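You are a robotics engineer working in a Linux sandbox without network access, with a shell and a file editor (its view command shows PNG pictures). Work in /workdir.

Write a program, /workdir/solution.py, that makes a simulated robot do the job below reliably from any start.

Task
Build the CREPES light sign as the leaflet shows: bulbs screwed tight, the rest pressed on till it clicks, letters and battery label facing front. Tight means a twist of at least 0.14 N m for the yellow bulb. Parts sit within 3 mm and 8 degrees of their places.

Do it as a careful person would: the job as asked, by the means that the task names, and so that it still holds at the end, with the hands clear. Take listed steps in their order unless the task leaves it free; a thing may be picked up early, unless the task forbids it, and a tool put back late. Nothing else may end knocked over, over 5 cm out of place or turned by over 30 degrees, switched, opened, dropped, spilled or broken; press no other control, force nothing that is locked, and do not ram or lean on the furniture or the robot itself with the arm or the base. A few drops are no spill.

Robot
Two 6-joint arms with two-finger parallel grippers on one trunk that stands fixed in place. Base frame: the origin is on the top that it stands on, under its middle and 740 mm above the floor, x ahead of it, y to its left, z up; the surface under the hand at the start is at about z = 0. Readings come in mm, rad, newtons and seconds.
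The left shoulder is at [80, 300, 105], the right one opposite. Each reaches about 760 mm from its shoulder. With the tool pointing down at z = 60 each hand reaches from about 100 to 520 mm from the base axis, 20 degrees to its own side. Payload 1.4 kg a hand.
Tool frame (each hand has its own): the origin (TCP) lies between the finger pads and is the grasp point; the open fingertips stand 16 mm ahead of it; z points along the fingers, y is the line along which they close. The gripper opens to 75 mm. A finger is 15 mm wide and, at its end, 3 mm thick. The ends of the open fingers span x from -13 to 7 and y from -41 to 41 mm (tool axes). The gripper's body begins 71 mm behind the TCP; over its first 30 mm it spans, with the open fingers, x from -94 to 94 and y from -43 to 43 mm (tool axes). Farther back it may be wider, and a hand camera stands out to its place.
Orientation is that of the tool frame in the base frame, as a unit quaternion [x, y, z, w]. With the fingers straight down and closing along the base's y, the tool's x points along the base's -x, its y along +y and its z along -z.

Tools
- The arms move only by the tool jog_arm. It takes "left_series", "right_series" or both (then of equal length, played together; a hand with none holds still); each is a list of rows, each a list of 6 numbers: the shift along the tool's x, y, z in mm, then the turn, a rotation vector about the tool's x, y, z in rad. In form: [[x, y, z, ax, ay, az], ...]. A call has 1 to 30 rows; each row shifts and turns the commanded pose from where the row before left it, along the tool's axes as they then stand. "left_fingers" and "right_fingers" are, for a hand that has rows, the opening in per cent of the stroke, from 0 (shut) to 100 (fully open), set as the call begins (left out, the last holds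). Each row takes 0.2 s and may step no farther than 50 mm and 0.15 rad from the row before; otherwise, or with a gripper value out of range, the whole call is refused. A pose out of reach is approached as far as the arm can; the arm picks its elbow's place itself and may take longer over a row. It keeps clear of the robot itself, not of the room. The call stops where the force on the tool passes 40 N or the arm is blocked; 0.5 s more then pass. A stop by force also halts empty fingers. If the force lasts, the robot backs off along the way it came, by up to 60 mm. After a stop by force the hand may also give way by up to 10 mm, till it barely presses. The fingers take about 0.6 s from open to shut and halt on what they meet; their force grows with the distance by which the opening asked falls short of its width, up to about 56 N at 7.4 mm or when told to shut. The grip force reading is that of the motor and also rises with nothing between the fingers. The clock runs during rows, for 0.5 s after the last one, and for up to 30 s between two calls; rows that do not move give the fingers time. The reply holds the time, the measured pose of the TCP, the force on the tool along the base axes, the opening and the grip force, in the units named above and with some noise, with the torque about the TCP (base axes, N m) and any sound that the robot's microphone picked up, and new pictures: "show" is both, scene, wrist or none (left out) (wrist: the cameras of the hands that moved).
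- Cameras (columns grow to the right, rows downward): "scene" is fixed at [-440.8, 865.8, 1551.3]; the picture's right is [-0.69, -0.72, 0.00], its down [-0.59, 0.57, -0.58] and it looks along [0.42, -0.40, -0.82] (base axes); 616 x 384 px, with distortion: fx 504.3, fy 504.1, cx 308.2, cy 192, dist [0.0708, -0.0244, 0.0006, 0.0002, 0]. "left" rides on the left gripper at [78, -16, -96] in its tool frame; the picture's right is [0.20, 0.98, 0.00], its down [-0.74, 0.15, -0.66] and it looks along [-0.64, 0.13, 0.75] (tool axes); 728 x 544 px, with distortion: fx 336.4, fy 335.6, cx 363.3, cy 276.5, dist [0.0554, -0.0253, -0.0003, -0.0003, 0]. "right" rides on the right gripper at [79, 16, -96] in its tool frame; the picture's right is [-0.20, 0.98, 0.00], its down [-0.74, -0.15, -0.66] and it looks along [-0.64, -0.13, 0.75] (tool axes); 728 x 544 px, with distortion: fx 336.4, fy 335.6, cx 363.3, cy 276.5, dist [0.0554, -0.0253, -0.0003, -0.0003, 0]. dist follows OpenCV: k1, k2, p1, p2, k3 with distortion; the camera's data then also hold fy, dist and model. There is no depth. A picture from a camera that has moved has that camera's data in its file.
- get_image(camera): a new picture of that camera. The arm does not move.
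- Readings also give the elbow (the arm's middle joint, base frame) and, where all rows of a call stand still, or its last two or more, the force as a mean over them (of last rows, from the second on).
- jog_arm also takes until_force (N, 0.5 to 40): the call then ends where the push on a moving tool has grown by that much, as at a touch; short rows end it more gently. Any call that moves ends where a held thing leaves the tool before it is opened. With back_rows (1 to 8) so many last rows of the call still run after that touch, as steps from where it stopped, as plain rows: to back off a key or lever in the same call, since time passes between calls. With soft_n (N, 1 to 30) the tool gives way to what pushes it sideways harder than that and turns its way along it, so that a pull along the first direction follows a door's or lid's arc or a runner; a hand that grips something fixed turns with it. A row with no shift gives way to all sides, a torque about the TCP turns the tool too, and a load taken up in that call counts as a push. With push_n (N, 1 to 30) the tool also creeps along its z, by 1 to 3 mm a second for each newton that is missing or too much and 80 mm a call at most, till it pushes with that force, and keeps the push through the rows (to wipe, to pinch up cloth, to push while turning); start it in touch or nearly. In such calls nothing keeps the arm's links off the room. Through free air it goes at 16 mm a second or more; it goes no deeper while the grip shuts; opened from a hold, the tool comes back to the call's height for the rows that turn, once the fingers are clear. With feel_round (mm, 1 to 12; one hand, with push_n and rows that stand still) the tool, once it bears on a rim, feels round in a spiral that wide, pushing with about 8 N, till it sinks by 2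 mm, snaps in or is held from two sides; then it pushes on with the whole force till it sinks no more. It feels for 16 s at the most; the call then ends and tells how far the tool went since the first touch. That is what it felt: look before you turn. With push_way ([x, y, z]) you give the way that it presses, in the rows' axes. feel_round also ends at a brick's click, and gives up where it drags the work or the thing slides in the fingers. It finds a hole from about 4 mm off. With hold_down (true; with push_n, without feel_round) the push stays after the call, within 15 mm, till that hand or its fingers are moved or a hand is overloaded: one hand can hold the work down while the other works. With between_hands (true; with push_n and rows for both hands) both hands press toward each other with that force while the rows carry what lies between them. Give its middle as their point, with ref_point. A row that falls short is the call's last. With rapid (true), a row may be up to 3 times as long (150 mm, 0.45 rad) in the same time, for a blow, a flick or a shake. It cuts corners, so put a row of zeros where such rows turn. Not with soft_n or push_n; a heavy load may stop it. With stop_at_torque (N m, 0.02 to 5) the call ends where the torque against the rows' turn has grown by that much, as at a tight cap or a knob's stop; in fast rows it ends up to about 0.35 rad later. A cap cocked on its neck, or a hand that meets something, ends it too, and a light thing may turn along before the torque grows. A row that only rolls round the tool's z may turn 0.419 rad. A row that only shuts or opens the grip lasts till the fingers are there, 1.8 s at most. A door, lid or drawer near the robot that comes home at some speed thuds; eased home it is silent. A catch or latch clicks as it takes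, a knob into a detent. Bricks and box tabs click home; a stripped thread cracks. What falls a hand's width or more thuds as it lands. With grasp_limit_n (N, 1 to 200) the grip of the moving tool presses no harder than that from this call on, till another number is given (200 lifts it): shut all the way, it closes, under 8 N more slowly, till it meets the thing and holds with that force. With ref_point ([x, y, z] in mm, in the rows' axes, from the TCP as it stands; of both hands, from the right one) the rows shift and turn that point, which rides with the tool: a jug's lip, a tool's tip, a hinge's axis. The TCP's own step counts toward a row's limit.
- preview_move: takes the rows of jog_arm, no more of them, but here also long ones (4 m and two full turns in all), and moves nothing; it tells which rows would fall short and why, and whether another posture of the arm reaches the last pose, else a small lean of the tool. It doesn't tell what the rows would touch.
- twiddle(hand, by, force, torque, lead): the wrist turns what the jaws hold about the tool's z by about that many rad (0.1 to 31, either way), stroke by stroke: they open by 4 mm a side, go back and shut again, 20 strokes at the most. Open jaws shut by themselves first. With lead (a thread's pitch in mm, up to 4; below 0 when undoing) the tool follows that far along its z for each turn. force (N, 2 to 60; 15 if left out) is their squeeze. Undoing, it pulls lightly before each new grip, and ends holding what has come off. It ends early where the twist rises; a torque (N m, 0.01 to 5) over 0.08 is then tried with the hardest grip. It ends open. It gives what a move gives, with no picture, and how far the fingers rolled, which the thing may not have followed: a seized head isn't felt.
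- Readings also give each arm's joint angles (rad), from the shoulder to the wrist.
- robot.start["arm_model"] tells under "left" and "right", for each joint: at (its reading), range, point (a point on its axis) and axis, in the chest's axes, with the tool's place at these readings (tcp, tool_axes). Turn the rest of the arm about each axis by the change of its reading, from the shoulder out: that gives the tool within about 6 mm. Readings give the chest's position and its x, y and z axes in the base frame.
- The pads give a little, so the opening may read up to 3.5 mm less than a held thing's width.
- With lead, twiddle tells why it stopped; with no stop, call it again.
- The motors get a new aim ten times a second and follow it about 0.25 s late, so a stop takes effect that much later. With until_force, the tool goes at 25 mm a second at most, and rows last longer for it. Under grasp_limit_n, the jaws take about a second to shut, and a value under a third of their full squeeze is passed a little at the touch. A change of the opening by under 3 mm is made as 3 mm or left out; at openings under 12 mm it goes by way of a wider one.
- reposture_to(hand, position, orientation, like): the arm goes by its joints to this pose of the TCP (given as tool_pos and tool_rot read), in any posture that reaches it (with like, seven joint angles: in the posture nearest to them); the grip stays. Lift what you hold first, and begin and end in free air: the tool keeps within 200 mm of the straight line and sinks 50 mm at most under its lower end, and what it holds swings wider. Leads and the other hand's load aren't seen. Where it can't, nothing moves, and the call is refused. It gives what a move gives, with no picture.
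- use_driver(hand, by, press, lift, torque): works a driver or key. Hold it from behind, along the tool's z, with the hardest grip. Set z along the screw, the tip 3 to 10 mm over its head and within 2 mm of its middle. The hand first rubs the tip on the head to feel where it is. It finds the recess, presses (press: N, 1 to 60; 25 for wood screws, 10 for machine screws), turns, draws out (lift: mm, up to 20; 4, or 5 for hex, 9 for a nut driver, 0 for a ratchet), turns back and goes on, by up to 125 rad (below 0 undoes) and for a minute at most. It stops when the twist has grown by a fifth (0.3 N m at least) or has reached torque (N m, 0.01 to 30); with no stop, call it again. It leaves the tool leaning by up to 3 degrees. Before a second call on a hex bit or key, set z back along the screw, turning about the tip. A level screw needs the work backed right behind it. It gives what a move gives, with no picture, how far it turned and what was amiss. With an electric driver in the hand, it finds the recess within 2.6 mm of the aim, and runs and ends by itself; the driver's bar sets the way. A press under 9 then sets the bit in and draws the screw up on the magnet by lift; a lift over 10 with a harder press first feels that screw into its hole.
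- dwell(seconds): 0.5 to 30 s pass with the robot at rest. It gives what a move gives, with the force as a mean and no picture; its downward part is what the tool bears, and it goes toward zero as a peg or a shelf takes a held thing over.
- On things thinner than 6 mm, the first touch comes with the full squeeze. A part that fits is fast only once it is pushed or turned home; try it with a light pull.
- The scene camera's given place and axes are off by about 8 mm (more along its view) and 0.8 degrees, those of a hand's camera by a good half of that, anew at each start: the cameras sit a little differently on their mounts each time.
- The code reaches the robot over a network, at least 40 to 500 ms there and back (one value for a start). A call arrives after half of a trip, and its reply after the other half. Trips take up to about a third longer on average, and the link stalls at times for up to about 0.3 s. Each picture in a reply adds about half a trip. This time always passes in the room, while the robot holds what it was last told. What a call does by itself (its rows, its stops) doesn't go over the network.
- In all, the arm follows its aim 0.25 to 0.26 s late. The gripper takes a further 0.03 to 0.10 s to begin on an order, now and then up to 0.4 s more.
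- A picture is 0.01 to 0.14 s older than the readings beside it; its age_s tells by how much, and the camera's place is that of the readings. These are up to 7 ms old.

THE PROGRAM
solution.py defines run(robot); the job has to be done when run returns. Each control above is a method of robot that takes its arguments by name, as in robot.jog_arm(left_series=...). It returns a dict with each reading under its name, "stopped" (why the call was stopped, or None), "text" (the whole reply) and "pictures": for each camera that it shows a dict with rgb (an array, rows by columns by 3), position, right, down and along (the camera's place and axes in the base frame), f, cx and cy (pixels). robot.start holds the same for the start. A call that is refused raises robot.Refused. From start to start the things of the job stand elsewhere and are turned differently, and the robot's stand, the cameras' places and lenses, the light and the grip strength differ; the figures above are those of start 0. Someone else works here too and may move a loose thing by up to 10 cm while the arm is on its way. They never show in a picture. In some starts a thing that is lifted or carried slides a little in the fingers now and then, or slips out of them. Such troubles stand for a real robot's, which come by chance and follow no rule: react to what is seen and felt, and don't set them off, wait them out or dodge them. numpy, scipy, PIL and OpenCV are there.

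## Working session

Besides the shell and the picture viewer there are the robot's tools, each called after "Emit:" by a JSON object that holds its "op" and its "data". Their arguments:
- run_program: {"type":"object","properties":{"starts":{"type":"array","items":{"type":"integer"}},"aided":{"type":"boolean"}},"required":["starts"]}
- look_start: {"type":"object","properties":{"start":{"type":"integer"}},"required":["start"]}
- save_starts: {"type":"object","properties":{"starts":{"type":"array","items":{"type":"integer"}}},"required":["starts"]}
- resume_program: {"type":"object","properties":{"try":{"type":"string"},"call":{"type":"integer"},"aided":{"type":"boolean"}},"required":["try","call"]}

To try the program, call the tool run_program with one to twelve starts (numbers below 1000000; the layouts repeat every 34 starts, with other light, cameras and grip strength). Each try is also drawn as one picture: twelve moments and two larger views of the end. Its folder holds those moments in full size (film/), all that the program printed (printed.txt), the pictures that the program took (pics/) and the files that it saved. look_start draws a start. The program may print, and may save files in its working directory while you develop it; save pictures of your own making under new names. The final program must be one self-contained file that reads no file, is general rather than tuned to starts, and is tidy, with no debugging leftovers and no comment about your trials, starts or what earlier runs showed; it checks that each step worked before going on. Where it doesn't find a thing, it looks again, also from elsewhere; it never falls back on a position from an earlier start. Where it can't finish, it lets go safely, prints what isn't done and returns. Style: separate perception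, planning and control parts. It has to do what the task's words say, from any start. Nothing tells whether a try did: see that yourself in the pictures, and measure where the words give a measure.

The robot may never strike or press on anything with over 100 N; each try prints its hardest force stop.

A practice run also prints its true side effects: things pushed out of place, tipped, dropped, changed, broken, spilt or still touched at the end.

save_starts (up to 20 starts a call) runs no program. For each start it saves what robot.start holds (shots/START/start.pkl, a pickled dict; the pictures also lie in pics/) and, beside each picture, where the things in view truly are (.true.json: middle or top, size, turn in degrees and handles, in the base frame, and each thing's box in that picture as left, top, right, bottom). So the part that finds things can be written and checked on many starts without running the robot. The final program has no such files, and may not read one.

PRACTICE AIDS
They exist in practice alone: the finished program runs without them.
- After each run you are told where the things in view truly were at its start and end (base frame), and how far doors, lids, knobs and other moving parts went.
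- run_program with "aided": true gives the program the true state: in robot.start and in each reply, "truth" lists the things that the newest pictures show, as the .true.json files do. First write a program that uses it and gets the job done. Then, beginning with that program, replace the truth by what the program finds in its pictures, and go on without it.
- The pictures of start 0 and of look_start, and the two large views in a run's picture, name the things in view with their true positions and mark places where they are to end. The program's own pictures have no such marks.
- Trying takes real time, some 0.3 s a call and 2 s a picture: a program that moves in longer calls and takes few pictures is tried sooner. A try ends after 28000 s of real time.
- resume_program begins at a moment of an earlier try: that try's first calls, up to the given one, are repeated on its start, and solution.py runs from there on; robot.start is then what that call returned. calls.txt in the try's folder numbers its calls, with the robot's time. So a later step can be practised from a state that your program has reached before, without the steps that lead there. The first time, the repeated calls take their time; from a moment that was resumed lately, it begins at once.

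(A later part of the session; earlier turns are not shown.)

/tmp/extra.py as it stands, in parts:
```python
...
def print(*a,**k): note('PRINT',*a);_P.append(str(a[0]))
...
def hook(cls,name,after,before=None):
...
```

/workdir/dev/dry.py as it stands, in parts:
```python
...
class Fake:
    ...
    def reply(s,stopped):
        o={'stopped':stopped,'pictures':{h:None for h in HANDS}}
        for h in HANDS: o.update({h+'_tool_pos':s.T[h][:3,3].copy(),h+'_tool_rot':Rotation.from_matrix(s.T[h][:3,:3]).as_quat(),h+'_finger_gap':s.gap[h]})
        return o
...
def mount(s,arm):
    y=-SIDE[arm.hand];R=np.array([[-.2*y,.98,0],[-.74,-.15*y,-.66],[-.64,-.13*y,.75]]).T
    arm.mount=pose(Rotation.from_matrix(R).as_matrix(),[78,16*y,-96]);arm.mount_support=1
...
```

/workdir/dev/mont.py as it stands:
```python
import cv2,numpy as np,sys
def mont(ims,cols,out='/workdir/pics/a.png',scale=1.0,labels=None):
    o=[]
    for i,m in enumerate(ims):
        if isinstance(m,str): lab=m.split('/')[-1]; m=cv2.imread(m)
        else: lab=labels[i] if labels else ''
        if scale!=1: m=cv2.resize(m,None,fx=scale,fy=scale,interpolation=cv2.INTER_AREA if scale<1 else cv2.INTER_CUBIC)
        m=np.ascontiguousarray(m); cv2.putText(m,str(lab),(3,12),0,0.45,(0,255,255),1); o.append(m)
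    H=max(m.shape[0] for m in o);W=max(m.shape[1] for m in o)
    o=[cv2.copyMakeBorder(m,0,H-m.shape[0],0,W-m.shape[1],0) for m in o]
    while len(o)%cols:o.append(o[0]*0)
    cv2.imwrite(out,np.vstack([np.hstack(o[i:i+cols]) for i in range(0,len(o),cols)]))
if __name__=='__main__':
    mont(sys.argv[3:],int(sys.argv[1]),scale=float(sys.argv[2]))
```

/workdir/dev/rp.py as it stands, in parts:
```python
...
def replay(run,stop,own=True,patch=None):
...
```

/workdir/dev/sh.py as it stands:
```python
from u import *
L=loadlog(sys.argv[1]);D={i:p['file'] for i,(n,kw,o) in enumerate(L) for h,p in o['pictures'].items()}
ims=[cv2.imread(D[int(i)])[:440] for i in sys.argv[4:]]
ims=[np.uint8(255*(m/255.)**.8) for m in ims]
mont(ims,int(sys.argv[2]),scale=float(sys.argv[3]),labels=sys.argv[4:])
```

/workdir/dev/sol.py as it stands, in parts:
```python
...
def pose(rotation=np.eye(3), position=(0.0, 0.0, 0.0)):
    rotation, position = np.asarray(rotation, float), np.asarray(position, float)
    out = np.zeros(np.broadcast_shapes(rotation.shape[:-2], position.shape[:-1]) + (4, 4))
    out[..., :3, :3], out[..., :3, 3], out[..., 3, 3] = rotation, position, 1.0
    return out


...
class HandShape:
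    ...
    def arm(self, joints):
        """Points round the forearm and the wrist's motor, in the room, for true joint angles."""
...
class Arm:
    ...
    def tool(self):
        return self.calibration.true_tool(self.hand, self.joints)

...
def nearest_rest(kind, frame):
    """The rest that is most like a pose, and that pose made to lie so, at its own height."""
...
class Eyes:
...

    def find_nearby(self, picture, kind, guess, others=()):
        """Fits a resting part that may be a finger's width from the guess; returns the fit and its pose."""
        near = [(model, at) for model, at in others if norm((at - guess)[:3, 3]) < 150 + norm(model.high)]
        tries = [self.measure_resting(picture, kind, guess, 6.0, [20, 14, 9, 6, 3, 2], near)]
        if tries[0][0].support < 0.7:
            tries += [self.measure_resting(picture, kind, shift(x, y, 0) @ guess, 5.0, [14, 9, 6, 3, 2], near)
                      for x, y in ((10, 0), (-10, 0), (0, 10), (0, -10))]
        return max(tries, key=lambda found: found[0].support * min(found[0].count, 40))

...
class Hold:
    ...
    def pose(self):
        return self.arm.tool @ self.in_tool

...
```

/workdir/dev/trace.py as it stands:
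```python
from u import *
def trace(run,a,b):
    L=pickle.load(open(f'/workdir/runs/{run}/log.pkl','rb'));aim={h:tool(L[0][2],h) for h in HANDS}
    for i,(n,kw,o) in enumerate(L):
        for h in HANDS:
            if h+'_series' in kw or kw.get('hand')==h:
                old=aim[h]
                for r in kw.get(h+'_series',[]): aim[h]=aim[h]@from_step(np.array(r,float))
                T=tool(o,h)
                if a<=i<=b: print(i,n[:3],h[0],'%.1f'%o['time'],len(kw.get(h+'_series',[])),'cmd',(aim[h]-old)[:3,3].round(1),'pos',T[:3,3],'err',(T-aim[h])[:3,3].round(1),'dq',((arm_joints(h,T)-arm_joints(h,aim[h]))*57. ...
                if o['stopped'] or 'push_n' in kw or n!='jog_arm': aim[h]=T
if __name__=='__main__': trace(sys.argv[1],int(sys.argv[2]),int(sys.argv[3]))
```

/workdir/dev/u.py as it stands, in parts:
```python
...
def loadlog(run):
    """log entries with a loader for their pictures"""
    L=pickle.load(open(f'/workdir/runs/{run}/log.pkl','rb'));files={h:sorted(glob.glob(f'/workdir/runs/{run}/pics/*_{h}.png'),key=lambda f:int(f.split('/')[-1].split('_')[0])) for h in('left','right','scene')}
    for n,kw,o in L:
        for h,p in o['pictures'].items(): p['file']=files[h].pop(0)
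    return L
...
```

View /workdir/pics/a.png

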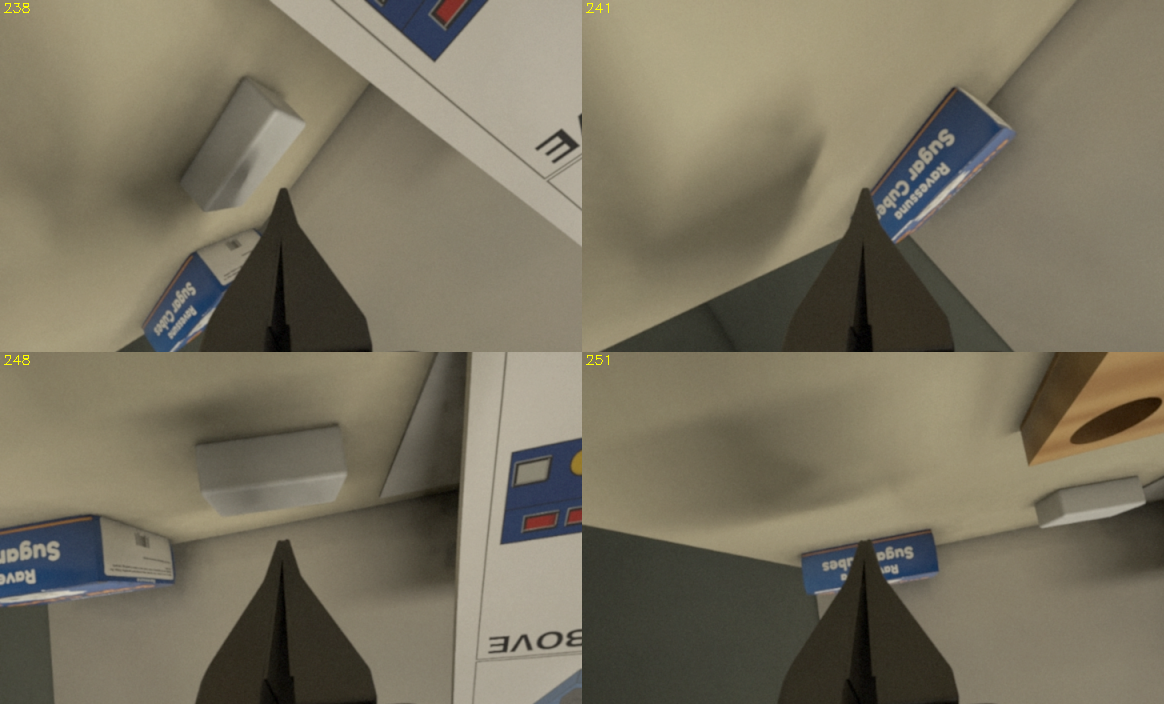

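```bash
cd /workdir/dev; grep -A4 "DRAG" ../runs/013_start{0,5,9,13,22}/notes.txt | egrep "DRAG|dragged|PRINT|FORCE" | grep -v None | sed 's/.*013_start//; s/.notes.txt//' | cut -c1-150;  echo; awk '$1>=196 && $1<=245' ../runs/013_start9/notes.txt | cut -c1-170 | egrep -v "look |seat|sink|bear|held" | head -60
```

```text
5:375 1132s DRAG P [658. 430.  13.] False left [-113.  -41.    0.] 28 cpu 0.6
5-376 1138s PRINT letter 4 (P): the P does not lie as was thought
5:376 1138s DRAG P [667. 412.  13.] False left [-113.  -39.    0.] 28 cpu 0.6
5-379 1150s   dragged to [560. 376.  12.]
9:204 628s DRAG R [577.  50.  13.] False left [ -52. -130.    0.] 28 cpu 0.6
9-208 650s   dragged to [540. -81.  14.]
9-213 672s PRINT knob: the R does not lie as was thought
9:214 679s DRAG knob [ 476. -115.    7.] True right [-213.  111.    0.] 0 cpu 2.7
9-218 703s PRINT knob: the knob is not where it was
9:238 759s DRAG battery [ 224. -101.   11.] True right [140.  -9.   0.] 0 cpu 3.1
9-241 777s   dragged to [ 346. -116.   11.]
9:242 786s DRAG battery [ 346. -116.   10.] True right [-47.  88.   0.] 0 cpu 2.3
9-244 801s   FORCE [2.9, -7.2, 17.7] drag
9-245 803s   dragged to [303. -53.  13.]
9:316 1000s DRAG R [537. -80.   8.] True right [-200.   -4.    0.] 5 cpu 1.2
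9-320 1020s   dragged to [365. -68.  14.]
13:228 706s DRAG battery [ 553. -138.   15.] True right [  8. 260.   0.] 34 cpu 1.0
13-233 729s   dragged to [575. 124.  15.]
13:241 756s DRAG battery [575. 124.  15.] False left [-48.  64.   0.] 22 cpu 0.8
13-244 772s   dragged to [541. 176.  13.]
13:272 867s DRAG battery [483. 300.  10.] True left [-101.  173.    0.] 0 cpu 2.0
13-275 885s   FORCE [3.1, -6.2, 19.0] drag
13-276 887s   dragged to [382. 460.  15.]
13:455 1360s DRAG E [219. 418.  13.] False left [ 46. -38.   0.] 28 cpu 1.6
13-459 1379s   dragged to [249. 384.  15.]
22:27 128s DRAG P [573. 308.  13.] False left [-72. -35.   0.] 11 cpu 0.5
22-30 141s   dragged to [514. 269.  13.]
22:216 654s DRAG knob [ 645. -305.    9.] True right [-236. -109.    0.] 34 cpu 1.5
22-220 674s PRINT knob: the knob is not where it was
22-270 814s PRINT letter 1 (C): the C was not gripped
22:310 918s DRAG R [689. 301.  13.] False left [-200.  132.    0.] 45 cpu 0.4
22-314 936s   dragged to [483. 412.  11.]
22:450 1304s DRAG S [497.   4.  13.] True right [ 15. -79.   0.] 28 cpu 2.7
22-454 1323s   dragged to [514. -60.  12.]
22:454 1323s DRAG S [514. -60.  12.] True right [-10. -79.   0.] 17 cpu 0.8
22-458 1341s   dragged to [ 511. -130.   13.]
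22:459 1345s DRAG S [ 511. -130.   13.] True right [ -0. 180.   0.] 22 cpu 1.4
22-463 1365s   dragged to [516.  47.  12.]
22:463 1365s DRAG S [516.  47.  12.] True left [-8. 80.  0.] 17 cpu 1.3
22-467 1384s   dragged to [516. 111.  13.]
22:467 1384s DRAG S [516. 111.  13.] False left [ -8. 260.   0.] 11 cpu 0.9
22-471 1399s   dragged to [512. 366.  11.]

196 592s   bulb left 0.72 1.00/72 TRUE [197.0, 138.0, 63.0] yaw 144.0 tilt 0
196 592s DONE bulb 4
196 592s PLAN knob [ 474. -121.   11.] r/0>[360. -80.   0.]u l/0>[477. 149.  34.]u cpu 1.2
198 604s   sight knob 0.88 120 [ 5.  -2.7 -2.1  0.1  0.3  0. ]
201 608s PRINT knob: the knob was not gripped
201 608s PLAN knob [ 476. -116.    8.] r/0>[300. -40.   0.]u l/0>[477. 149.  34.]u cpu 1.1
202 615s   sight knob 0.91 124 [ 1.5 -0.1 -2.1 -0.1  0.2  0. ]
202 615s PRINT knob: the knob does not lie as was thought
202 615s PLAN knob [ 476. -115.    7.] cpu 0.4
202 615s DRAG knob [ 476. -115.    7.] False None cpu 3.1
203 622s things
203 622s PLAN knob [ 476. -115.    7.] cpu 0.4
203 622s DRAG knob [ 476. -115.    7.] False None cpu 2.8
204 628s things
204 628s PLAN knob [ 476. -115.    7.] cpu 0.4
204 628s DRAG knob [ 476. -115.    7.] False None cpu 3.1
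204 628s ASIDE R [577.  50.  13.] None
204 628s DRAG R [577.  50.  13.] False left [ -52. -130.    0.] 28 cpu 0.6
206 641s   sight R 0.63 143 [ 1.8  2.4  2.1 -0.1 -0.   0.2]
208 650s   sight R 0.63 119 [4.7 1.5 7.1 0.2 0.8 0.5]
208 650s   dragged to [540. -81.  14.]
208 650s PLAN knob [ 476. -115.    7.] cpu 0.4
208 650s DRAG knob [ 476. -115.    7.] False None cpu 2.2
209 656s things
209 656s PLAN knob [ 476. -115.    7.] cpu 0.4
209 656s DRAG knob [ 476. -115.    7.] False None cpu 2.3
209 656s ASIDE R [540. -81.  14.] r>[ 209. -471.   16.]
212 671s   RESUME
213 672s   sight R 0.69 197 [-2.  -7.4 -0.4 -0.9 -1.2 -0.2]
213 672s PRINT knob: the R does not lie as was thought
213 672s PLAN knob [ 476. -115.    7.] cpu 0.4
213 672s DRAG knob [ 476. -115.    7.] False None cpu 2.3
214 679s things
214 679s PLAN knob [ 476. -115.    7.] cpu 0.4
214 679s DRAG knob [ 476. -115.    7.] False None cpu 2.5
214 679s ASIDE R [537. -80.   8.] None
214 679s DRAG R [537. -80.   8.] False None cpu 0.6
214 679s DRAG knob [ 476. -115.    7.] True right [-213.  111.    0.] 0 cpu 2.7
215 692s   sight knob 0.91 124 [-1.1  1.  -1.4  0.   0.  -0. ]
218 703s   sight knob 0.35 71 [ -0.6 -10.3   0.5  -0.1  -0.1  -0. ]
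218 703s PRINT knob: the knob is not where it was
220 707s things kno(458,-90)0.4
220 707s PLAN knob [459. -90.  10.] l/16>[477. 149.  34.]u cpu 0.4
222 716s   sight knob 0.86 111 [-1.3  0.1  1.9 -0.  -0.3 -0. ]
225 721s   took 26.60 [-1.9  0.   0.1 -0.  -0.2  0. ] F [-0.4, -3.8, 4.8]
233 744s   REPLY heard: snap
236 748s DONE knob
236 748s PLAN battery [ 230. -103.   15.] r/65>[320. -20.   1.]u l/0>[122. 142.  30.]u cpu 3.1
238 759s   sight battery 0.98 112 [-0.6 -4.5 -6.9  0.2 -0.2 -0.9]
238 759s PRINT battery: the battery does not lie as was thought
238 759s PLAN battery [ 224. -101.   11.] cpu 1.1
238 759s DRAG battery [ 224. -101.   11.] False None cpu 2.8
238 759s DRAG battery [ 224. -101.   11.] True right [140.  -9.   0.] 0 cpu 3.1
239 769s   sight battery 0.80 110 [ 4.4  0.3  5.9 -0.  -0.   1. ]
241 777s   sight battery 0.89 100 [-4.3 -0.4 -6.  -0.1  0.   0.6]
241 777s   dragged to [ 346. -116.   11.]
241 777s PLAN battery [ 346. -116.   11.] r/90>[ 213. -207.   15.]l l/55>[440. 460.   1.]u l/0>[123. 142.  30.]u cpu 4.8
242 786s   sight battery 0.92 105 [ 0.5 -1.3 -0.4 -0.  -0.1 -0.7]
242 786s PRINT battery: the battery does not lie as was thought
242 786s PLAN battery [ 346. -116.   10.] cpu 1.0
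```

```bash
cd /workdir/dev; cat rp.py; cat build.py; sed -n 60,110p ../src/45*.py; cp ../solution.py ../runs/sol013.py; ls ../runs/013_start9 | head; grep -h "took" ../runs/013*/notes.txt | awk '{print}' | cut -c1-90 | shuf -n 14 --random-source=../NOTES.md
```

```text
"""replay(run, stop): runs the program offline on a logged try; own=True uses the try's own solution.py. Returns (namespace, job)."""
from u import *
class Halt(BaseException): pass
class Replay:
    class Refused(Exception): pass
    def __init__(s,run,stop): s.L=loadlog(run);s.i=0;s.stop=stop;s.start=s.full(s.L[0][2]);s.warned=False
    def full(s,o): return {**o,'pictures':{h:withrgb(p) for h,p in o['pictures'].items()}}
    def jog_arm(s,**kw):
        s.i+=1
        if s.i>=min(len(s.L),s.stop+1): raise Halt
        old=s.L[s.i][1]
        if not s.warned and (set(old)!=set(kw) or any(np.shape(old[k])!=np.shape(kw[k]) for k in kw)): print('diverged at',s.i);s.warned=True
        return s.full(s.L[s.i][2])
def replay(run,stop,own=True,patch=None):
    code=open(f'/workdir/runs/{run}/solution.py').read() if own else open('/workdir/dev/sol.py').read()+open('/workdir/dev/w.py').read()
    import types;m=types.ModuleType('m');sys.modules['m']=m;ns=m.__dict__;exec(compile(code,'replayed','exec'),ns);jobs=[]
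    ns['hook'](ns['Job'],'__init__',lambda s,*a:jobs.append(s))
    if patch: patch(m)
    try: ns['run'](Replay(run,stop))
    except Halt: pass
    return m,jobs[0]
import glob,sys
def build(extra=None,out='/workdir/dev/sol.py'):
    parts=[open(f).read().strip('\n') for f in sorted(glob.glob('/workdir/src/*.py'))]
    if extra: parts.append(open(extra).read())
    import os;t=out+str(os.getpid());open(t,'w').write('\n\n\n'.join(parts)+'\n');os.replace(t,out)
if __name__=='__main__':
    build()
    if len(sys.argv)>1: build(None if sys.argv[1]=='final' else sys.argv[1],'/workdir/solution.py')
        moved = arm_pose(hand, joints + self.error(hand, joints, trials))
        jacobian = to_step(inverse(self.true_tool(hand, joints)) @ moved).T / (self.DEVIATIONS * 1e-3)
        return jacobian @ self.spread @ jacobian.T + spread_of(1.5, 0.25)

    def learn(self, hand, joints, mount, fit, expected=None):
        """Takes in a fit of the base, or of a loose thing whose height and tilt are as expected."""
        from_tool = mount @ fit.seen_from
        lever = adjoint(inverse(from_tool))
        spread = np.linalg.inv(fit.information + np.linalg.inv(spread_of(300, 60))) + lever @ spread_of(1.0, 0.2) @ lever.T
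        if expected is not None:
            spread += spread_of([300, 300, 0.5], [0.3, 0.3, 60], axes=expected[:3, :3].T)
        elif not any(sighting.expected is None for sighting in self.sightings):
            first = self.true_tool(hand, joints) @ from_tool
            self.values[-3:] = *first[:2, 3], heading(first)
        self.sightings.append(Sighting(hand, joints, from_tool, np.linalg.inv(np.linalg.cholesky(spread)), expected))
        for _ in range(6):
            if self._improve() < 0.01:
                break

    def release_base(self):
        """The base has been moved: the sightings so far keep its old place, and the next one gives the new."""
        for sighting in self.sightings:
            sighting.expected = self.base if sighting.expected is None else sighting.expected

    def _misses(self, trials):
        """The whitened misses (trial, sighting, 6) for a stack of trial values."""
        base, misses = on_table(*trials[:, -3:].T)[:, None], []
        for hand in HANDS:
            own = [sighting for sighting in self.sightings if sighting.hand == hand]
            if own:
                joints, from_tool, whiten = (np.array([getattr(sighting, name) for sighting in own])
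                                             for name in ("joints", "from_tool", "whiten"))
                expected = np.stack([base[:, 0] if s.expected is None else np.broadcast_to(s.expected, base[:, 0].shape)
                                     for s in own], 1)
                seen = arm_pose(hand, joints + self.error(hand, joints, trials[:, None])) @ from_tool
                misses.append(np.einsum("sij,tsj->tsi", whiten, to_step(inverse(expected) @ seen)))
        return np.concatenate(misses, 1)

    def _improve(self):
        """One robust Gauss-Newton step; returns its size."""
        count = len(self.values)
        misses = self._misses(self.values + np.vstack([np.zeros(count), np.diag(self.DEVIATIONS) * 1e-4]))
        slopes = ((misses[1:] - misses[0]) / 1e-4).reshape(count, -1)
        sizes = np.sum(misses[0] ** 2, 1)
        weights = np.repeat(1 / (1 + sizes / max(16.0, 3 * np.median(sizes))), 6)
        pull = self.values / self.DEVIATIONS * (np.arange(count) < count - 3)
        spread = np.linalg.inv((slopes * weights) @ slopes.T + np.eye(count))
        step = -spread @ (slopes @ (weights * misses[0].ravel()) + pull)
        self.values += step * self.DEVIATIONS
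        self.spread = spread * np.outer(self.DEVIATIONS, self.DEVIATIONS)
        return np.abs(step).max()
calls.txt
film
film.png
log.pkl
notes.txt
pics
printed.txt
solution.py
267 852s   took 49.50 [ 0.   0.   2.9 -0.  -0.   0. ] F [0.6, -1.2, -0.2]
333 1054s   took 19.40 [ 0.1  0.   0.  -0.   0.1 -0. ] F [-0.9, 1.2, 0.0]
438 1313s   took 49.50 [-0.3 -0.  -1.3 -0.  -0.1 -0. ] F [-1.0, 0.1, -0.2]
398 1180s   took 45.10 [ 0.  -0.   3.1 -0.  -0.1 -0. ] F [1.7, -0.1, 2.3]
298 894s   took 19.50 [ 0.4  0.  -0.9  0.  -0.   0. ] F [-1.4, 0.1, 0.3]
373 1112s   took 19.60 [-1.3  0.   3.8 -0.   0.2  0. ] F [1.5, 0.2, 2.7]
423 1284s   took 49.50 [-0.4  0.   1.3 -0.  -0.1 -0. ] F [-1.4, -1.3, -0.2]
23 112s   took 38.20 [ 0.2  0.   0.  -0.   0.2 -0.2] F [0.8, -0.2, 1.8]
325 974s   took 49.60 [ 0.3 -0.  -1.2  0.  -0.1  0. ] F [0.1, 0.3, 0.4]
422 1272s   took 19.00 [ 2.7  0.   2.9  0.  -0.1  0. ] F [0.8, 0.3, -0.3]
288 905s   took 44.20 [ 0.4  0.  -0.7  0.  -0.  -0. ] F [-0.8, 0.3, -0.1]
349 1065s   took 44.50 [ 0.6  0.  -1.3  0.  -0.1 -0. ] F [-0.6, -0.6, -0.1]
406 1172s   took 19.80 [-0.8  0.  -1.1  0.   0.1  0. ] F [-0.7, -0.5, 0.0]
205 634s   took 26.70 [ 0.8  0.  -1.2  0.   0.2  0. ] F [0.5, -0.3, 2.1]
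```

```bash
cd /workdir/dev; cat > z1.py <<'E'
from rp import *
out=[]
def patch(m):
    def aft(s,r,b,arm,thing,source):
        w={'bulb':'yellow'}.get(thing.kind.name,thing.kind.name if len(thing.kind.name)>1 else 'letter '+thing.kind.name.lower())
        T=[t for t in s.rig.reply.get('truth',[]) if w in t['name']];p=thing.middle
        c=np.array(min(T,key=lambda t:norm(np.array(t['centre'])-p))['centre']) if T else p*np.nan
        nom=m.nearest_rest(thing.kind,source)[0]
        out.append((m._S['i'],arm.hand[0],thing.kind.name[:3],c,p-c,m._S['pre'][2,3]-nom[2,3],thing.pose[2,3]-nom[2,3],np.degrees(np.arccos(-arm.tool[2,2]))))
    m.hook(m.Mover,'sight',aft);m.hook(m.Eyes,'find_nearby',lambda s,r,*a:m._S.update(pre=r[1].copy()))
m,job=replay(sys.argv[1],9999,patch=patch)
for o in out: print('%d %s %s'%o[:3],o[3],'err',o[4].round(1),'z pre %.1f post %.1f lean %d'%o[5:])
for h,a in job.rig.arms.items(): print(h,a.mount[:3,3],a.mount_support)
print(job.rig.calibration.values[:36].reshape(6,6)*57.3)
pickle.dump(([(s.hand,s.joints,s.from_tool,s.whiten,s.expected) for s in job.rig.calibration.sightings],job.rig.calibration.values,{h:a.mount for h,a in job.rig.arms.items()}),open('/tmp/cal_%s.pkl'%sys.argv[1],'wb'))
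E
python3 z1.py 013_start9 > /tmp/z9 2>&1 & python3 z1.py 013_start22 > /tmp/z22 2>&1; wait; cat /tmp/z9 /tmp/z22
```

```text
506 1572s real 248.44 cpu 246.62 16 prints, last: ['CAP']
21 r bul [ 394. -227.   37.] err [ 0.9 -0.2 -0.3] z pre -1.3 post -0.6 lean 31
59 r bul [ 423. -298.   37.] err [ 2.1  4.5 -2.2] z pre -3.2 post -2.5 lean 24
104 r bul [ 464. -198.   37.] err [ 3.3  4.8 -1.2] z pre -1.6 post -1.5 lean 7
152 r bul [ 493. -268.   37.] err [ 2.6  5.9 -1.8] z pre -2.2 post -2.1 lean 8
198 r kno [ 476. -121.   11.] err [ 0.3  4.7 -2.6] z pre -2.1 post -2.1 lean 0
202 r kno [ 476. -121.   11.] err [ 0.4  6.2 -4.5] z pre -4.1 post -4.0 lean 0
206 l R [577.  38.  13.] err [ 1.4 10.2  1.1] z pre 2.3 post 1.0 lean 28
208 l R [538. -86.  13.] err [2.3 5.1 1.1] z pre 1.9 post 1.0 lean 30
213 r R [538. -86.  13.] err [-0.5  5.9 -5. ] z pre -5.7 post -5.1 lean 23
215 r kno [ 476. -121.   11.] err [-0.7  5.1 -5.7] z pre -5.4 post -5.2 lean 1
222 l kno [456. -97.  11.] err [1.4 6.3 0.6] z pre 1.9 post 1.1 lean 16
238 r bat [ 229. -104.   14.] err [-4.9  3.3 -3.4] z pre -4.6 post -4.1 lean 24
239 r bat [ 229. -104.   14.] err [ 2.4  5.  -2.7] z pre -3.8 post -3.4 lean 0
241 r bat [ 346. -120.   14.] err [ 0.4  3.6 -2.8] z pre -3.7 post -3.5 lean 5
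242 r bat [ 346. -120.   14.] err [ 0.3  4.2 -3.8] z pre -4.8 post -4.5 lean 0
243 r bat [ 346. -120.   14.] err [ 2.6  4.8 -3.8] z pre -4.7 post -4.5 lean 0
245 r bat [305. -58.  14.] err [-1.8  5.4 -1.5] z pre -2.3 post -2.2 lean 6
246 r bat [305. -58.  14.] err [-0.9  5.4 -2. ] z pre -2.9 post -2.7 lean 0
254 r bat [165. -64.  14.] err [-4.   2.  -0.5] z pre -1.4 post -1.2 lean 29
264 l bat [244. -46.  38.] err [0.3 6.  1.5] z pre 1.4 post 1.3 lean 0
280 l C [211. 490.  13.] err [-10.7   7.4   0.8] z pre 0.8 post 0.8 lean 3
288 l C [383. 493.  13.] err [-10.7  12.    3.3] z pre 3.7 post 3.2 lean 23
296 l C [362. -88.  43.] err [1.8 4.6 0.9] z pre 0.4 post 0.4 lean 20
317 r R [538. -86.  13.] err [-0.3  9.  -3.1] z pre -3.5 post -3.2 lean 6
320 r R [363. -76.  13.] err [2.3 8.4 0.9] z pre 0.9 post 0.8 lean 10
321 r R [363. -76.  13.] err [ 1.8  7.8 -1.6] z pre -2.0 post -1.7 lean 33
330 l R [327. -30.  44.] err [-0.1  7.3  0.5] z pre 1.1 post 1.0 lean 13
346 l E [344. 387.  13.] err [-8.7 10.9  2.4] z pre 2.5 post 2.3 lean 24
354 l E [363. 533.  44.] err [-9.2  9.9 -1. ] z pre -0.5 post -0.5 lean 13
369 l P [495. 541.  13.] err [-9.7 10.7  0.1] z pre -0.0 post 0.0 lean 5
373 l P [495. 541.  13.] err [-9.9 12.5  0.7] z pre 0.7 post 0.6 lean 15
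377 l P [495. 541.  13.] err [-8.3  9.7  0.3] z pre 0.3 post 0.2 lean 25
381 l P [495. 541.  13.] err [-9.4 10.5  0.4] z pre 0.3 post 0.3 lean 16
385 l P [495. 541.  13.] err [-10.   11.9  -0.1] z pre -0.2 post -0.2 lean 6
389 l P [495. 541.  13.] err [-9.2 12.1 -0. ] z pre -0.1 post -0.1 lean 35
397 l P [423. 434.  13.] err [-7.1  9.9  1. ] z pre 1.1 post 0.9 lean 33
406 l P [343. 434.  44.] err [-8.7  8.8 -0.1] z pre 0.4 post 0.4 lean 6
420 l E [203. 360.  13.] err [-8.   7.1  2.1] z pre 2.2 post 2.0 lean 24
428 l E [403. 514.  44.] err [-8.6 10.6 -0.3] z pre 0.2 post 0.2 lean 6
432 l E [403. 514.  44.] err [-8.3 10.6 -0.5] z pre -0.0 post -0.0 lean 13
445 l S [442. 319.  13.] err [-6.   8.2 -1.4] z pre -1.6 post -1.4 lean 29
453 l S [484. 493.  43.] err [-8.2 11.2  1. ] z pre 0.6 post 0.6 lean 6
left [ 74.3 -16.1 -94.8] 0.7427640951079384
right [  83.9   21.  -104.3] 0.7299550369772811
[[-0.3  0.1 -0.3  1.3  1.6 -3.3]
 [ 0.2  0.3  0.1  0.3  0.  -0.1]
 [ 0.  -0.   0.1  0.4  0.   0. ]
 [ 0.6 -1.2 -1.7  0.   0.1  3.7]
 [ 0.1 -0.6  0.1 -0.   0.   0.1]
 [ 0.   0.2  0.2 -0.2  0.   0. ]]
492 1452s real 211.69 cpu 210.47 14 prints, last: ['Not done: letter 6 (S)']
28 l P [566. 307.  13.] err [ 8.4 -1.1  0.4] z pre 6.0 post 0.3 lean 12
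30 l P [508. 270.  13.] err [ 6.3 -0.8 -0.5] z pre -0.8 post -0.5 lean 13
32 r bul [ 351. -245.   37.] err [ 5.5 -2.2 -0.4] z pre -0.9 post -0.7 lean 23
78 r bul [ 371. -318.   37.] err [ 4.3 -1.7 -2.7] z pre -3.7 post -3.0 lean 7
124 r bul [ 425. -225.   37.] err [ 4.8 -2.8 -2.2] z pre -2.8 post -2.5 lean 0
170 r bul [ 445. -298.   37.] err [ 4.  -5.7 -1.8] z pre -2.3 post -2.1 lean 0
214 r kno [ 639. -301.   11.] err [ 6.5 -4.4 -2.2] z pre -3.2 post -1.7 lean 48
217 r kno [ 639. -301.   11.] err [ 4.7 -4.9 -2.7] z pre -2.8 post -2.2 lean 34
223 r kno [ 635. -312.   11.] err [ 7.6 -9.5 -0.6] z pre -0.2 post -0.1 lean 48
227 r kno [ 635. -312.   11.] err [ 6.9 -9.7  0. ] z pre 0.7 post 0.5 lean 47
241 l bat [189.  38.  14.] err [ 4.5 -4.4  0.5] z pre -0.2 post -0.2 lean 34
250 l bat [387. 348.  38.] err [ 8.2  0.4 -2.1] z pre -3.0 post -2.3 lean 24
267 l C [473. 398.  13.] err [ 7.7 -1.6 -2.8] z pre -3.2 post -2.9 lean 13
271 l C [473. 398.  13.] err [ 7.  -0.9 -3. ] z pre -3.3 post -3.1 lean 3
275 l C [473. 398.  13.] err [ 6.6 -0.8 -2.4] z pre -2.6 post -2.5 lean 3
283 l C [366. 479.  13.] err [7.7 1.  1.6] z pre 2.3 post 1.5 lean 38
291 l C [424. 420.  43.] err [ 8.6 -0.2 -0.7] z pre -1.2 post -1.2 lean 13
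295 l C [424. 420.  43.] err [ 7.8  1.3 -1.4] z pre -1.9 post -1.9 lean 7
311 l R [680. 303.  13.] err [ 5.7 -2.  -7.2] z pre -9.0 post -7.3 lean 45
314 l R [474. 412.  13.] err [ 9.4  0.4 -1.5] z pre -2.2 post -1.6 lean 46
315 l R [474. 412.  13.] err [ 7.1 -2.5 -2.6] z pre -2.9 post -2.7 lean 6
323 l R [388. 364.  13.] err [ 7.7 -0.9 -1.4] z pre -1.8 post -1.5 lean 28
327 l R [388. 364.  13.] err [ 7.8  0.1 -1.3] z pre -1.7 post -1.4 lean 33
335 l R [386. 360.  44.] err [ 8.1 -0.2 -0.6] z pre -0.2 post -0.1 lean 20
351 l E [240. 532.  13.] err [5.8 1.1 4. ] z pre 4.3 post 4.0 lean 29
355 l E [240. 532.  13.] err [ 7.6 -0.5  3.8] z pre 4.2 post 3.7 lean 33
359 l E [240. 532.  13.] err [ 8.  -0.4  2.9] z pre 3.3 post 2.8 lean 38
367 l E [387. 365.  44.] err [ 8.8 -1.5 -0.9] z pre -0.5 post -0.4 lean 21
371 l E [387. 365.  44.] err [ 9.7 -0.3 -0.4] z pre 0.1 post 0.1 lean 27
387 l P [508. 270.  13.] err [ 5.7 -1.5 -3.2] z pre -3.5 post -3.3 lean 14
395 l P [307. 499.  13.] err [ 6.3 -0.5  1.6] z pre 1.7 post 1.5 lean 24
403 l P [503. 366.  44.] err [ 8.2 -3.7 -2. ] z pre -1.6 post -1.5 lean 27
420 l E [261. 388.  13.] err [ 6.7 -1.2  1.6] z pre 1.6 post 1.5 lean 24
430 r E [156. -80.  44.] err [ 4.2  3.3 -1.1] z pre -0.7 post -0.6 lean 20
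452 r S [490.   6.  13.] err [ 6.  -3.6 -1.7] z pre -1.8 post -1.7 lean 28
454 r S [507. -55.  13.] err [ 6.9 -5.1 -1.1] z pre -1.2 post -1.1 lean 31
456 r S [507. -55.  13.] err [ 6.6 -5.4 -1.6] z pre -1.7 post -1.7 lean 17
458 r S [ 506. -125.   13.] err [ 5.1 -4.6 -0.5] z pre -0.6 post -0.6 lean 18
461 r S [ 506. -125.   13.] err [ 6.3 -4.6 -0.2] z pre -0.3 post -0.2 lean 22
463 r S [510.  50.  13.] err [ 5.5 -3.1 -0.7] z pre -0.9 post -0.8 lean 22
465 l S [510.  50.  13.] err [ 6.4 -4.8 -1. ] z pre -1.2 post -1.1 lean 17
467 l S [509. 118.  13.] err [ 6.9 -6.5 -0.3] z pre -0.5 post -0.4 lean 18
468 l S [509. 118.  13.] err [ 6.2 -6.1 -1.5] z pre -1.7 post -1.6 lean 11
471 l S [505. 368.  13.] err [ 7.3 -1.6 -1.9] z pre -2.0 post -2.0 lean 12
472 l S [505. 368.  13.] err [ 6.3 -4.  -2.9] z pre -3.2 post -3.0 lean 14
476 l S [505. 368.  13.] err [ 7.7 -3.9 -0.9] z pre -1.1 post -0.9 lean 23
484 l S [247. 516.  13.] err [10.8 -0.1  2.1] z pre 2.3 post 2.0 lean 33
488 l S [247. 516.  13.] err [10.4 -0.4  2.1] z pre 2.4 post 2.0 lean 38
left [ 77.  -15.2 -88.5] 0.7810023330693312
right [ 75.3  14.9 -93.7] 0.7597367410536423
[[ 0.3  0.7 -0.5 -0.9 -0.1  0.8]
 [ 0.   0.5 -0.4 -0.  -0.6  0. ]
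 [ 0.  -0.  -0.1  0.3  0.   0. ]
 [-0.8  0.1  0.3 -0.7 -0.2 -0.6]
 [ 0.3  0.6 -0.4 -0.3 -0.3 -0. ]
 [ 0.  -0.  -0.1  0.1  0.   0. ]]
```

```bash
cd /workdir/dev; awk '$1>=444 && $1<=475' ../runs/013_start9/notes.txt | cut -c1-170 | head -40; python3 trace.py 013_start9 450 458 | cut -c1-200; python3 sh.py 013_start9 3 0.55 445 449 453 457 460 461
```

```text
444 1332s DONE letter 5 (E)
444 1332s PLAN letter 6 (S) [440. 332.  13.] l/65>[480. 500.   0.]u l/7>[149.  57.  62.]u cpu 4.0
445 1341s   sight S 0.65 146 [ 9.7 -1.9 -2.6 -0.2 -6.5  0.4]
448 1346s   took 41.80 [ 0.1  0.  -0.4  0.  -0.2  0. ] F [-0.9, -0.9, 2.0]
449 1353s   held  [ 0.7 -0.4 -0.2 -0.4 -0.6  0.7] gap 41.80 0.67/148 0.68/150 0.68/150 0.68/150 0.68/150 0.68/150 0.68/150
452 1357s   put
452 1357s PLAN letter 6 (S) [478. 504.  43.] l/7>[149.  57.  62.]u cpu 0.6
453 1362s   sight S 0.58 124 [ 0.4  2.7  0.6  0.5 -0.4  1.3]
456 1367s   took 19.80 [ 0.6  0.  -0.5  0.  -0.1 -0. ] F [-0.4, 0.7, -0.2]
457 1370s   REPLY stopped in row 8 (left hand): the held thing left the tool; the commanded pose is now the measured one
457 1370s PRINT letter 6 (S): the S slipped out of the fingers
458 1372s look 273.00 ('left', [415.0, 473.0, 370.0])
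458 1372s things
460 1381s look 273.00 ('left', [371.0, 447.0, 349.0])
460 1381s things
461 1384s look 273.00 ('left', [534.0, 412.0, 412.0])
461 1384s things
462 1388s look 416.00 ('left', [426.0, 181.0, 350.0])
462 1388s things
463 1392s look 416.00 ('left', [298.0, 410.0, 368.0])
463 1392s things
464 1396s look 416.00 ('left', [403.0, 365.0, 403.0])
464 1396s things
466 1404s look 420.00 ('right', [387.0, -198.0, 395.0])
466 1404s things
468 1415s look 420.00 ('left', [280.0, 436.0, 342.0])
468 1415s things
470 1422s look 420.00 ('right', [214.0, -271.0, 281.0])
470 1422s things
472 1429s look 420.00 ('left', [389.0, 92.0, 371.0])
472 1429s things
474 1438s look 420.00 ('right', [357.0, 56.0, 448.0])
474 1438s things
450 jog l 1354.9 5 cmd [  0.4   0.4 -23.1] pos [474.9 495.1  81.8] err [-2.4  3.8  1.7] dq [-0.5 -0.4  0.4 -0.5  0.2  0.2] F [-0.5, -0.2, 2.1] {}
451 jog l 1356.1 1 cmd [0. 0. 0.] pos [474.8 494.9  80.4] err [-2.5  3.6  0.3] dq [-0.5 -0.2  0.3 -0.3  0.2  0.3] F [1.1, -0.1, 0.9] {'left_fingers': 86.66666666666667}
452 jog l 1357.3 2 cmd [-40.2   4.   18.4] pos [432.9 498.1  96.7] err [-4.2  2.9 -1.9] dq [-0.6 -0.3  0.8 -0.5  0.2  0.3] F [2.4, 1.0, 0.0] {}
453 jog l 1362.5 19 cmd [46.9 -0.7 16.8] pos [479.7 497.6 112.6] err [-4.3  3.1 -2.7] dq [-0.6 -0.4  1.3 -0.5 -0.3  0.4] F [3.6, 0.5, 1.6] {'left_fingers': 56.0}
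454 jog l 1364.5 4 cmd [ -2.3   5.2 -41.1] pos [476.8 501.6  72.3] err [-4.9  1.9 -1.9] dq [-0.5 -0.2  0.7  0.1 -0.3  0.4] F [0.8, 0.0, -0.3] {}
455 jog l 1365.5 1 cmd [ 4.8 -2.   2.1] pos [481.4 499.7  74. ] err [-5.1  2.  -2.3] dq [-0.6 -0.4  1.  -0.1 -0.4  0.4] F [-0.1, 0.6, -1.0] {}
456 jog l 1366.7 1 cmd [0. 0. 0.] pos [482.3 499.2  73.8] err [-4.2  1.5 -2.5] dq [-0.4 -0.4  1.2 -0.5 -0.3  0.4] F [-0.4, 0.7, -0.2] {'grasp_limit_n': 45.0, 'left_fingers': 0.0}
457 jog l 1369.5 19 cmd [ -65.6 -174.3  152.1] pos [512.2 513.7 241.1] err [ 91.3 190.3  12.7] dq [ -15.    18.2  -24.1   -0.6    5.1 -103.9] F [2.0, 0.9, 1.9] {}
458 jog l 1371.9 7 cmd [-12.7 -53.4  35.7] pos [499.4 459.5 275.2] err [-0.1 -0.8 -1.6] dq [ 0.1  0.2 -0.2  0.5 -0.2  0. ] F [1.8, 1.1, 1.6] {'left_fingers': 100.0}Traceback (most recent call last):
  File "/workdir/dev/sh.py", line 3, in <module>
    ims=[cv2.imread(D[int(i)])[:440] for i in sys.argv[4:]]
                    ~^^^^^^^^
KeyError: 457
```

View /workdir/pics/a.png

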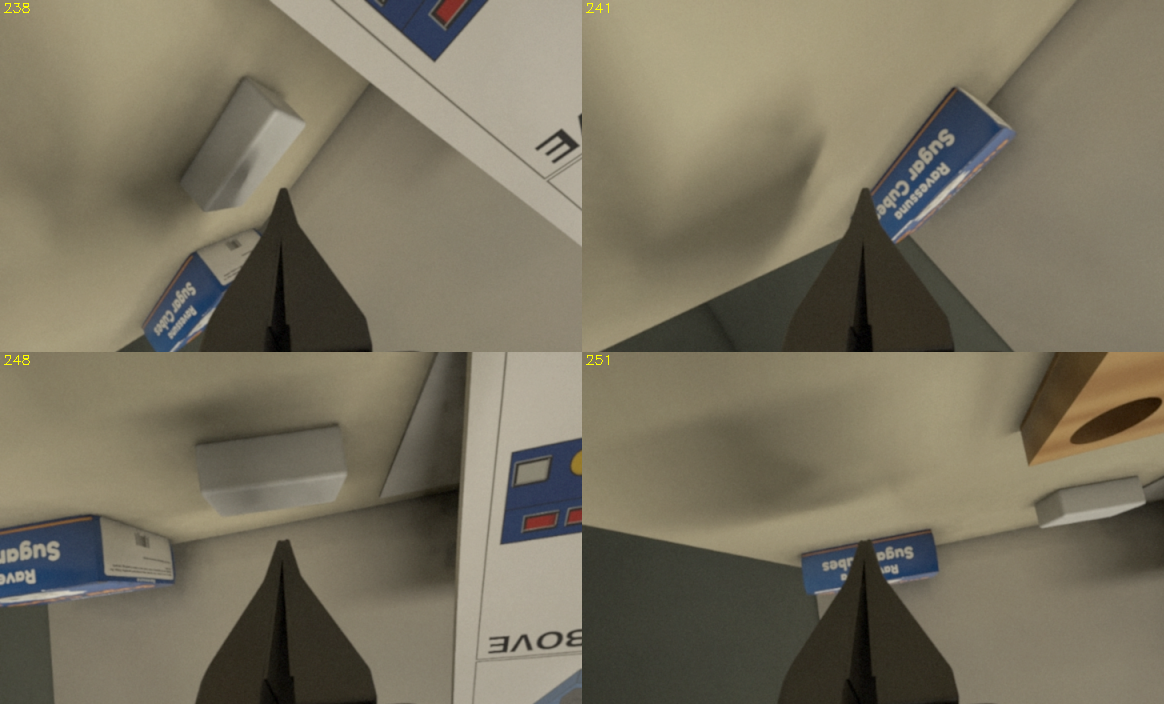

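```bash
cd /workdir/dev; python3 sh.py 013_start9 3 0.55 453 458 460 461 462 463; python3 - <<'E'
from u import *
L=loadlog('013_start9')
for i in (456,457,458,460): print(i,L[i][2]['left_finger_gap'],L[i][2]['left_finger_force'],[(t['centre'],t['yaw'],t['tilt']) for t in L[i][2].get('truth',[]) if 'letter s' in t['name']])
print(L[457][2]['text'][:600])
E
```

```text
456 19.8 50.1 [([484.0, 492.0, 43.0], 90.0, 0)]
457 0.0 38.5 [([569.0, 616.0, 13.0], 9.0, 94)]
458 74.9 0.2 [([569.0, 616.0, 13.0], 9.0, 94)]
460 74.9 0.1 [([569.0, 616.0, 13.0], 9.0, 94)]
time: 1369.5
left_tool_pos: [512.2, 513.7, 241.1]
left_tool_rot: [0.655, 0.726, 0.199, 0.064]
left_wrist_force: [2.0, 0.9, 1.9]
left_torque: [0.0, 0.0, 0.01]
left_finger_gap: 0.0
left_finger_force: 38.5
left_joint angles: [-0.33, 0.663, 0.0, 0.559, 1.506, 1.653, -1.813]
left_elbow: [232.9, 359.1, 313.1]
right_tool_pos: [281.7, -380.1, 382.4]
right_tool_rot: [0.63, 0.66, 0.096, 0.399]
right_wrist_force: [0.0, 0.0, 0.6]
right_torque: [0.03, -0.01, -0.01]
right_finger_gap: 68.0
right_finger_force: 0.1
right_joint angles: [-0.485, -0.367, 0.0, 1.208, 1.456, 1.6, 1.025]
right_elbow: [-6.0, -265.2, 
```

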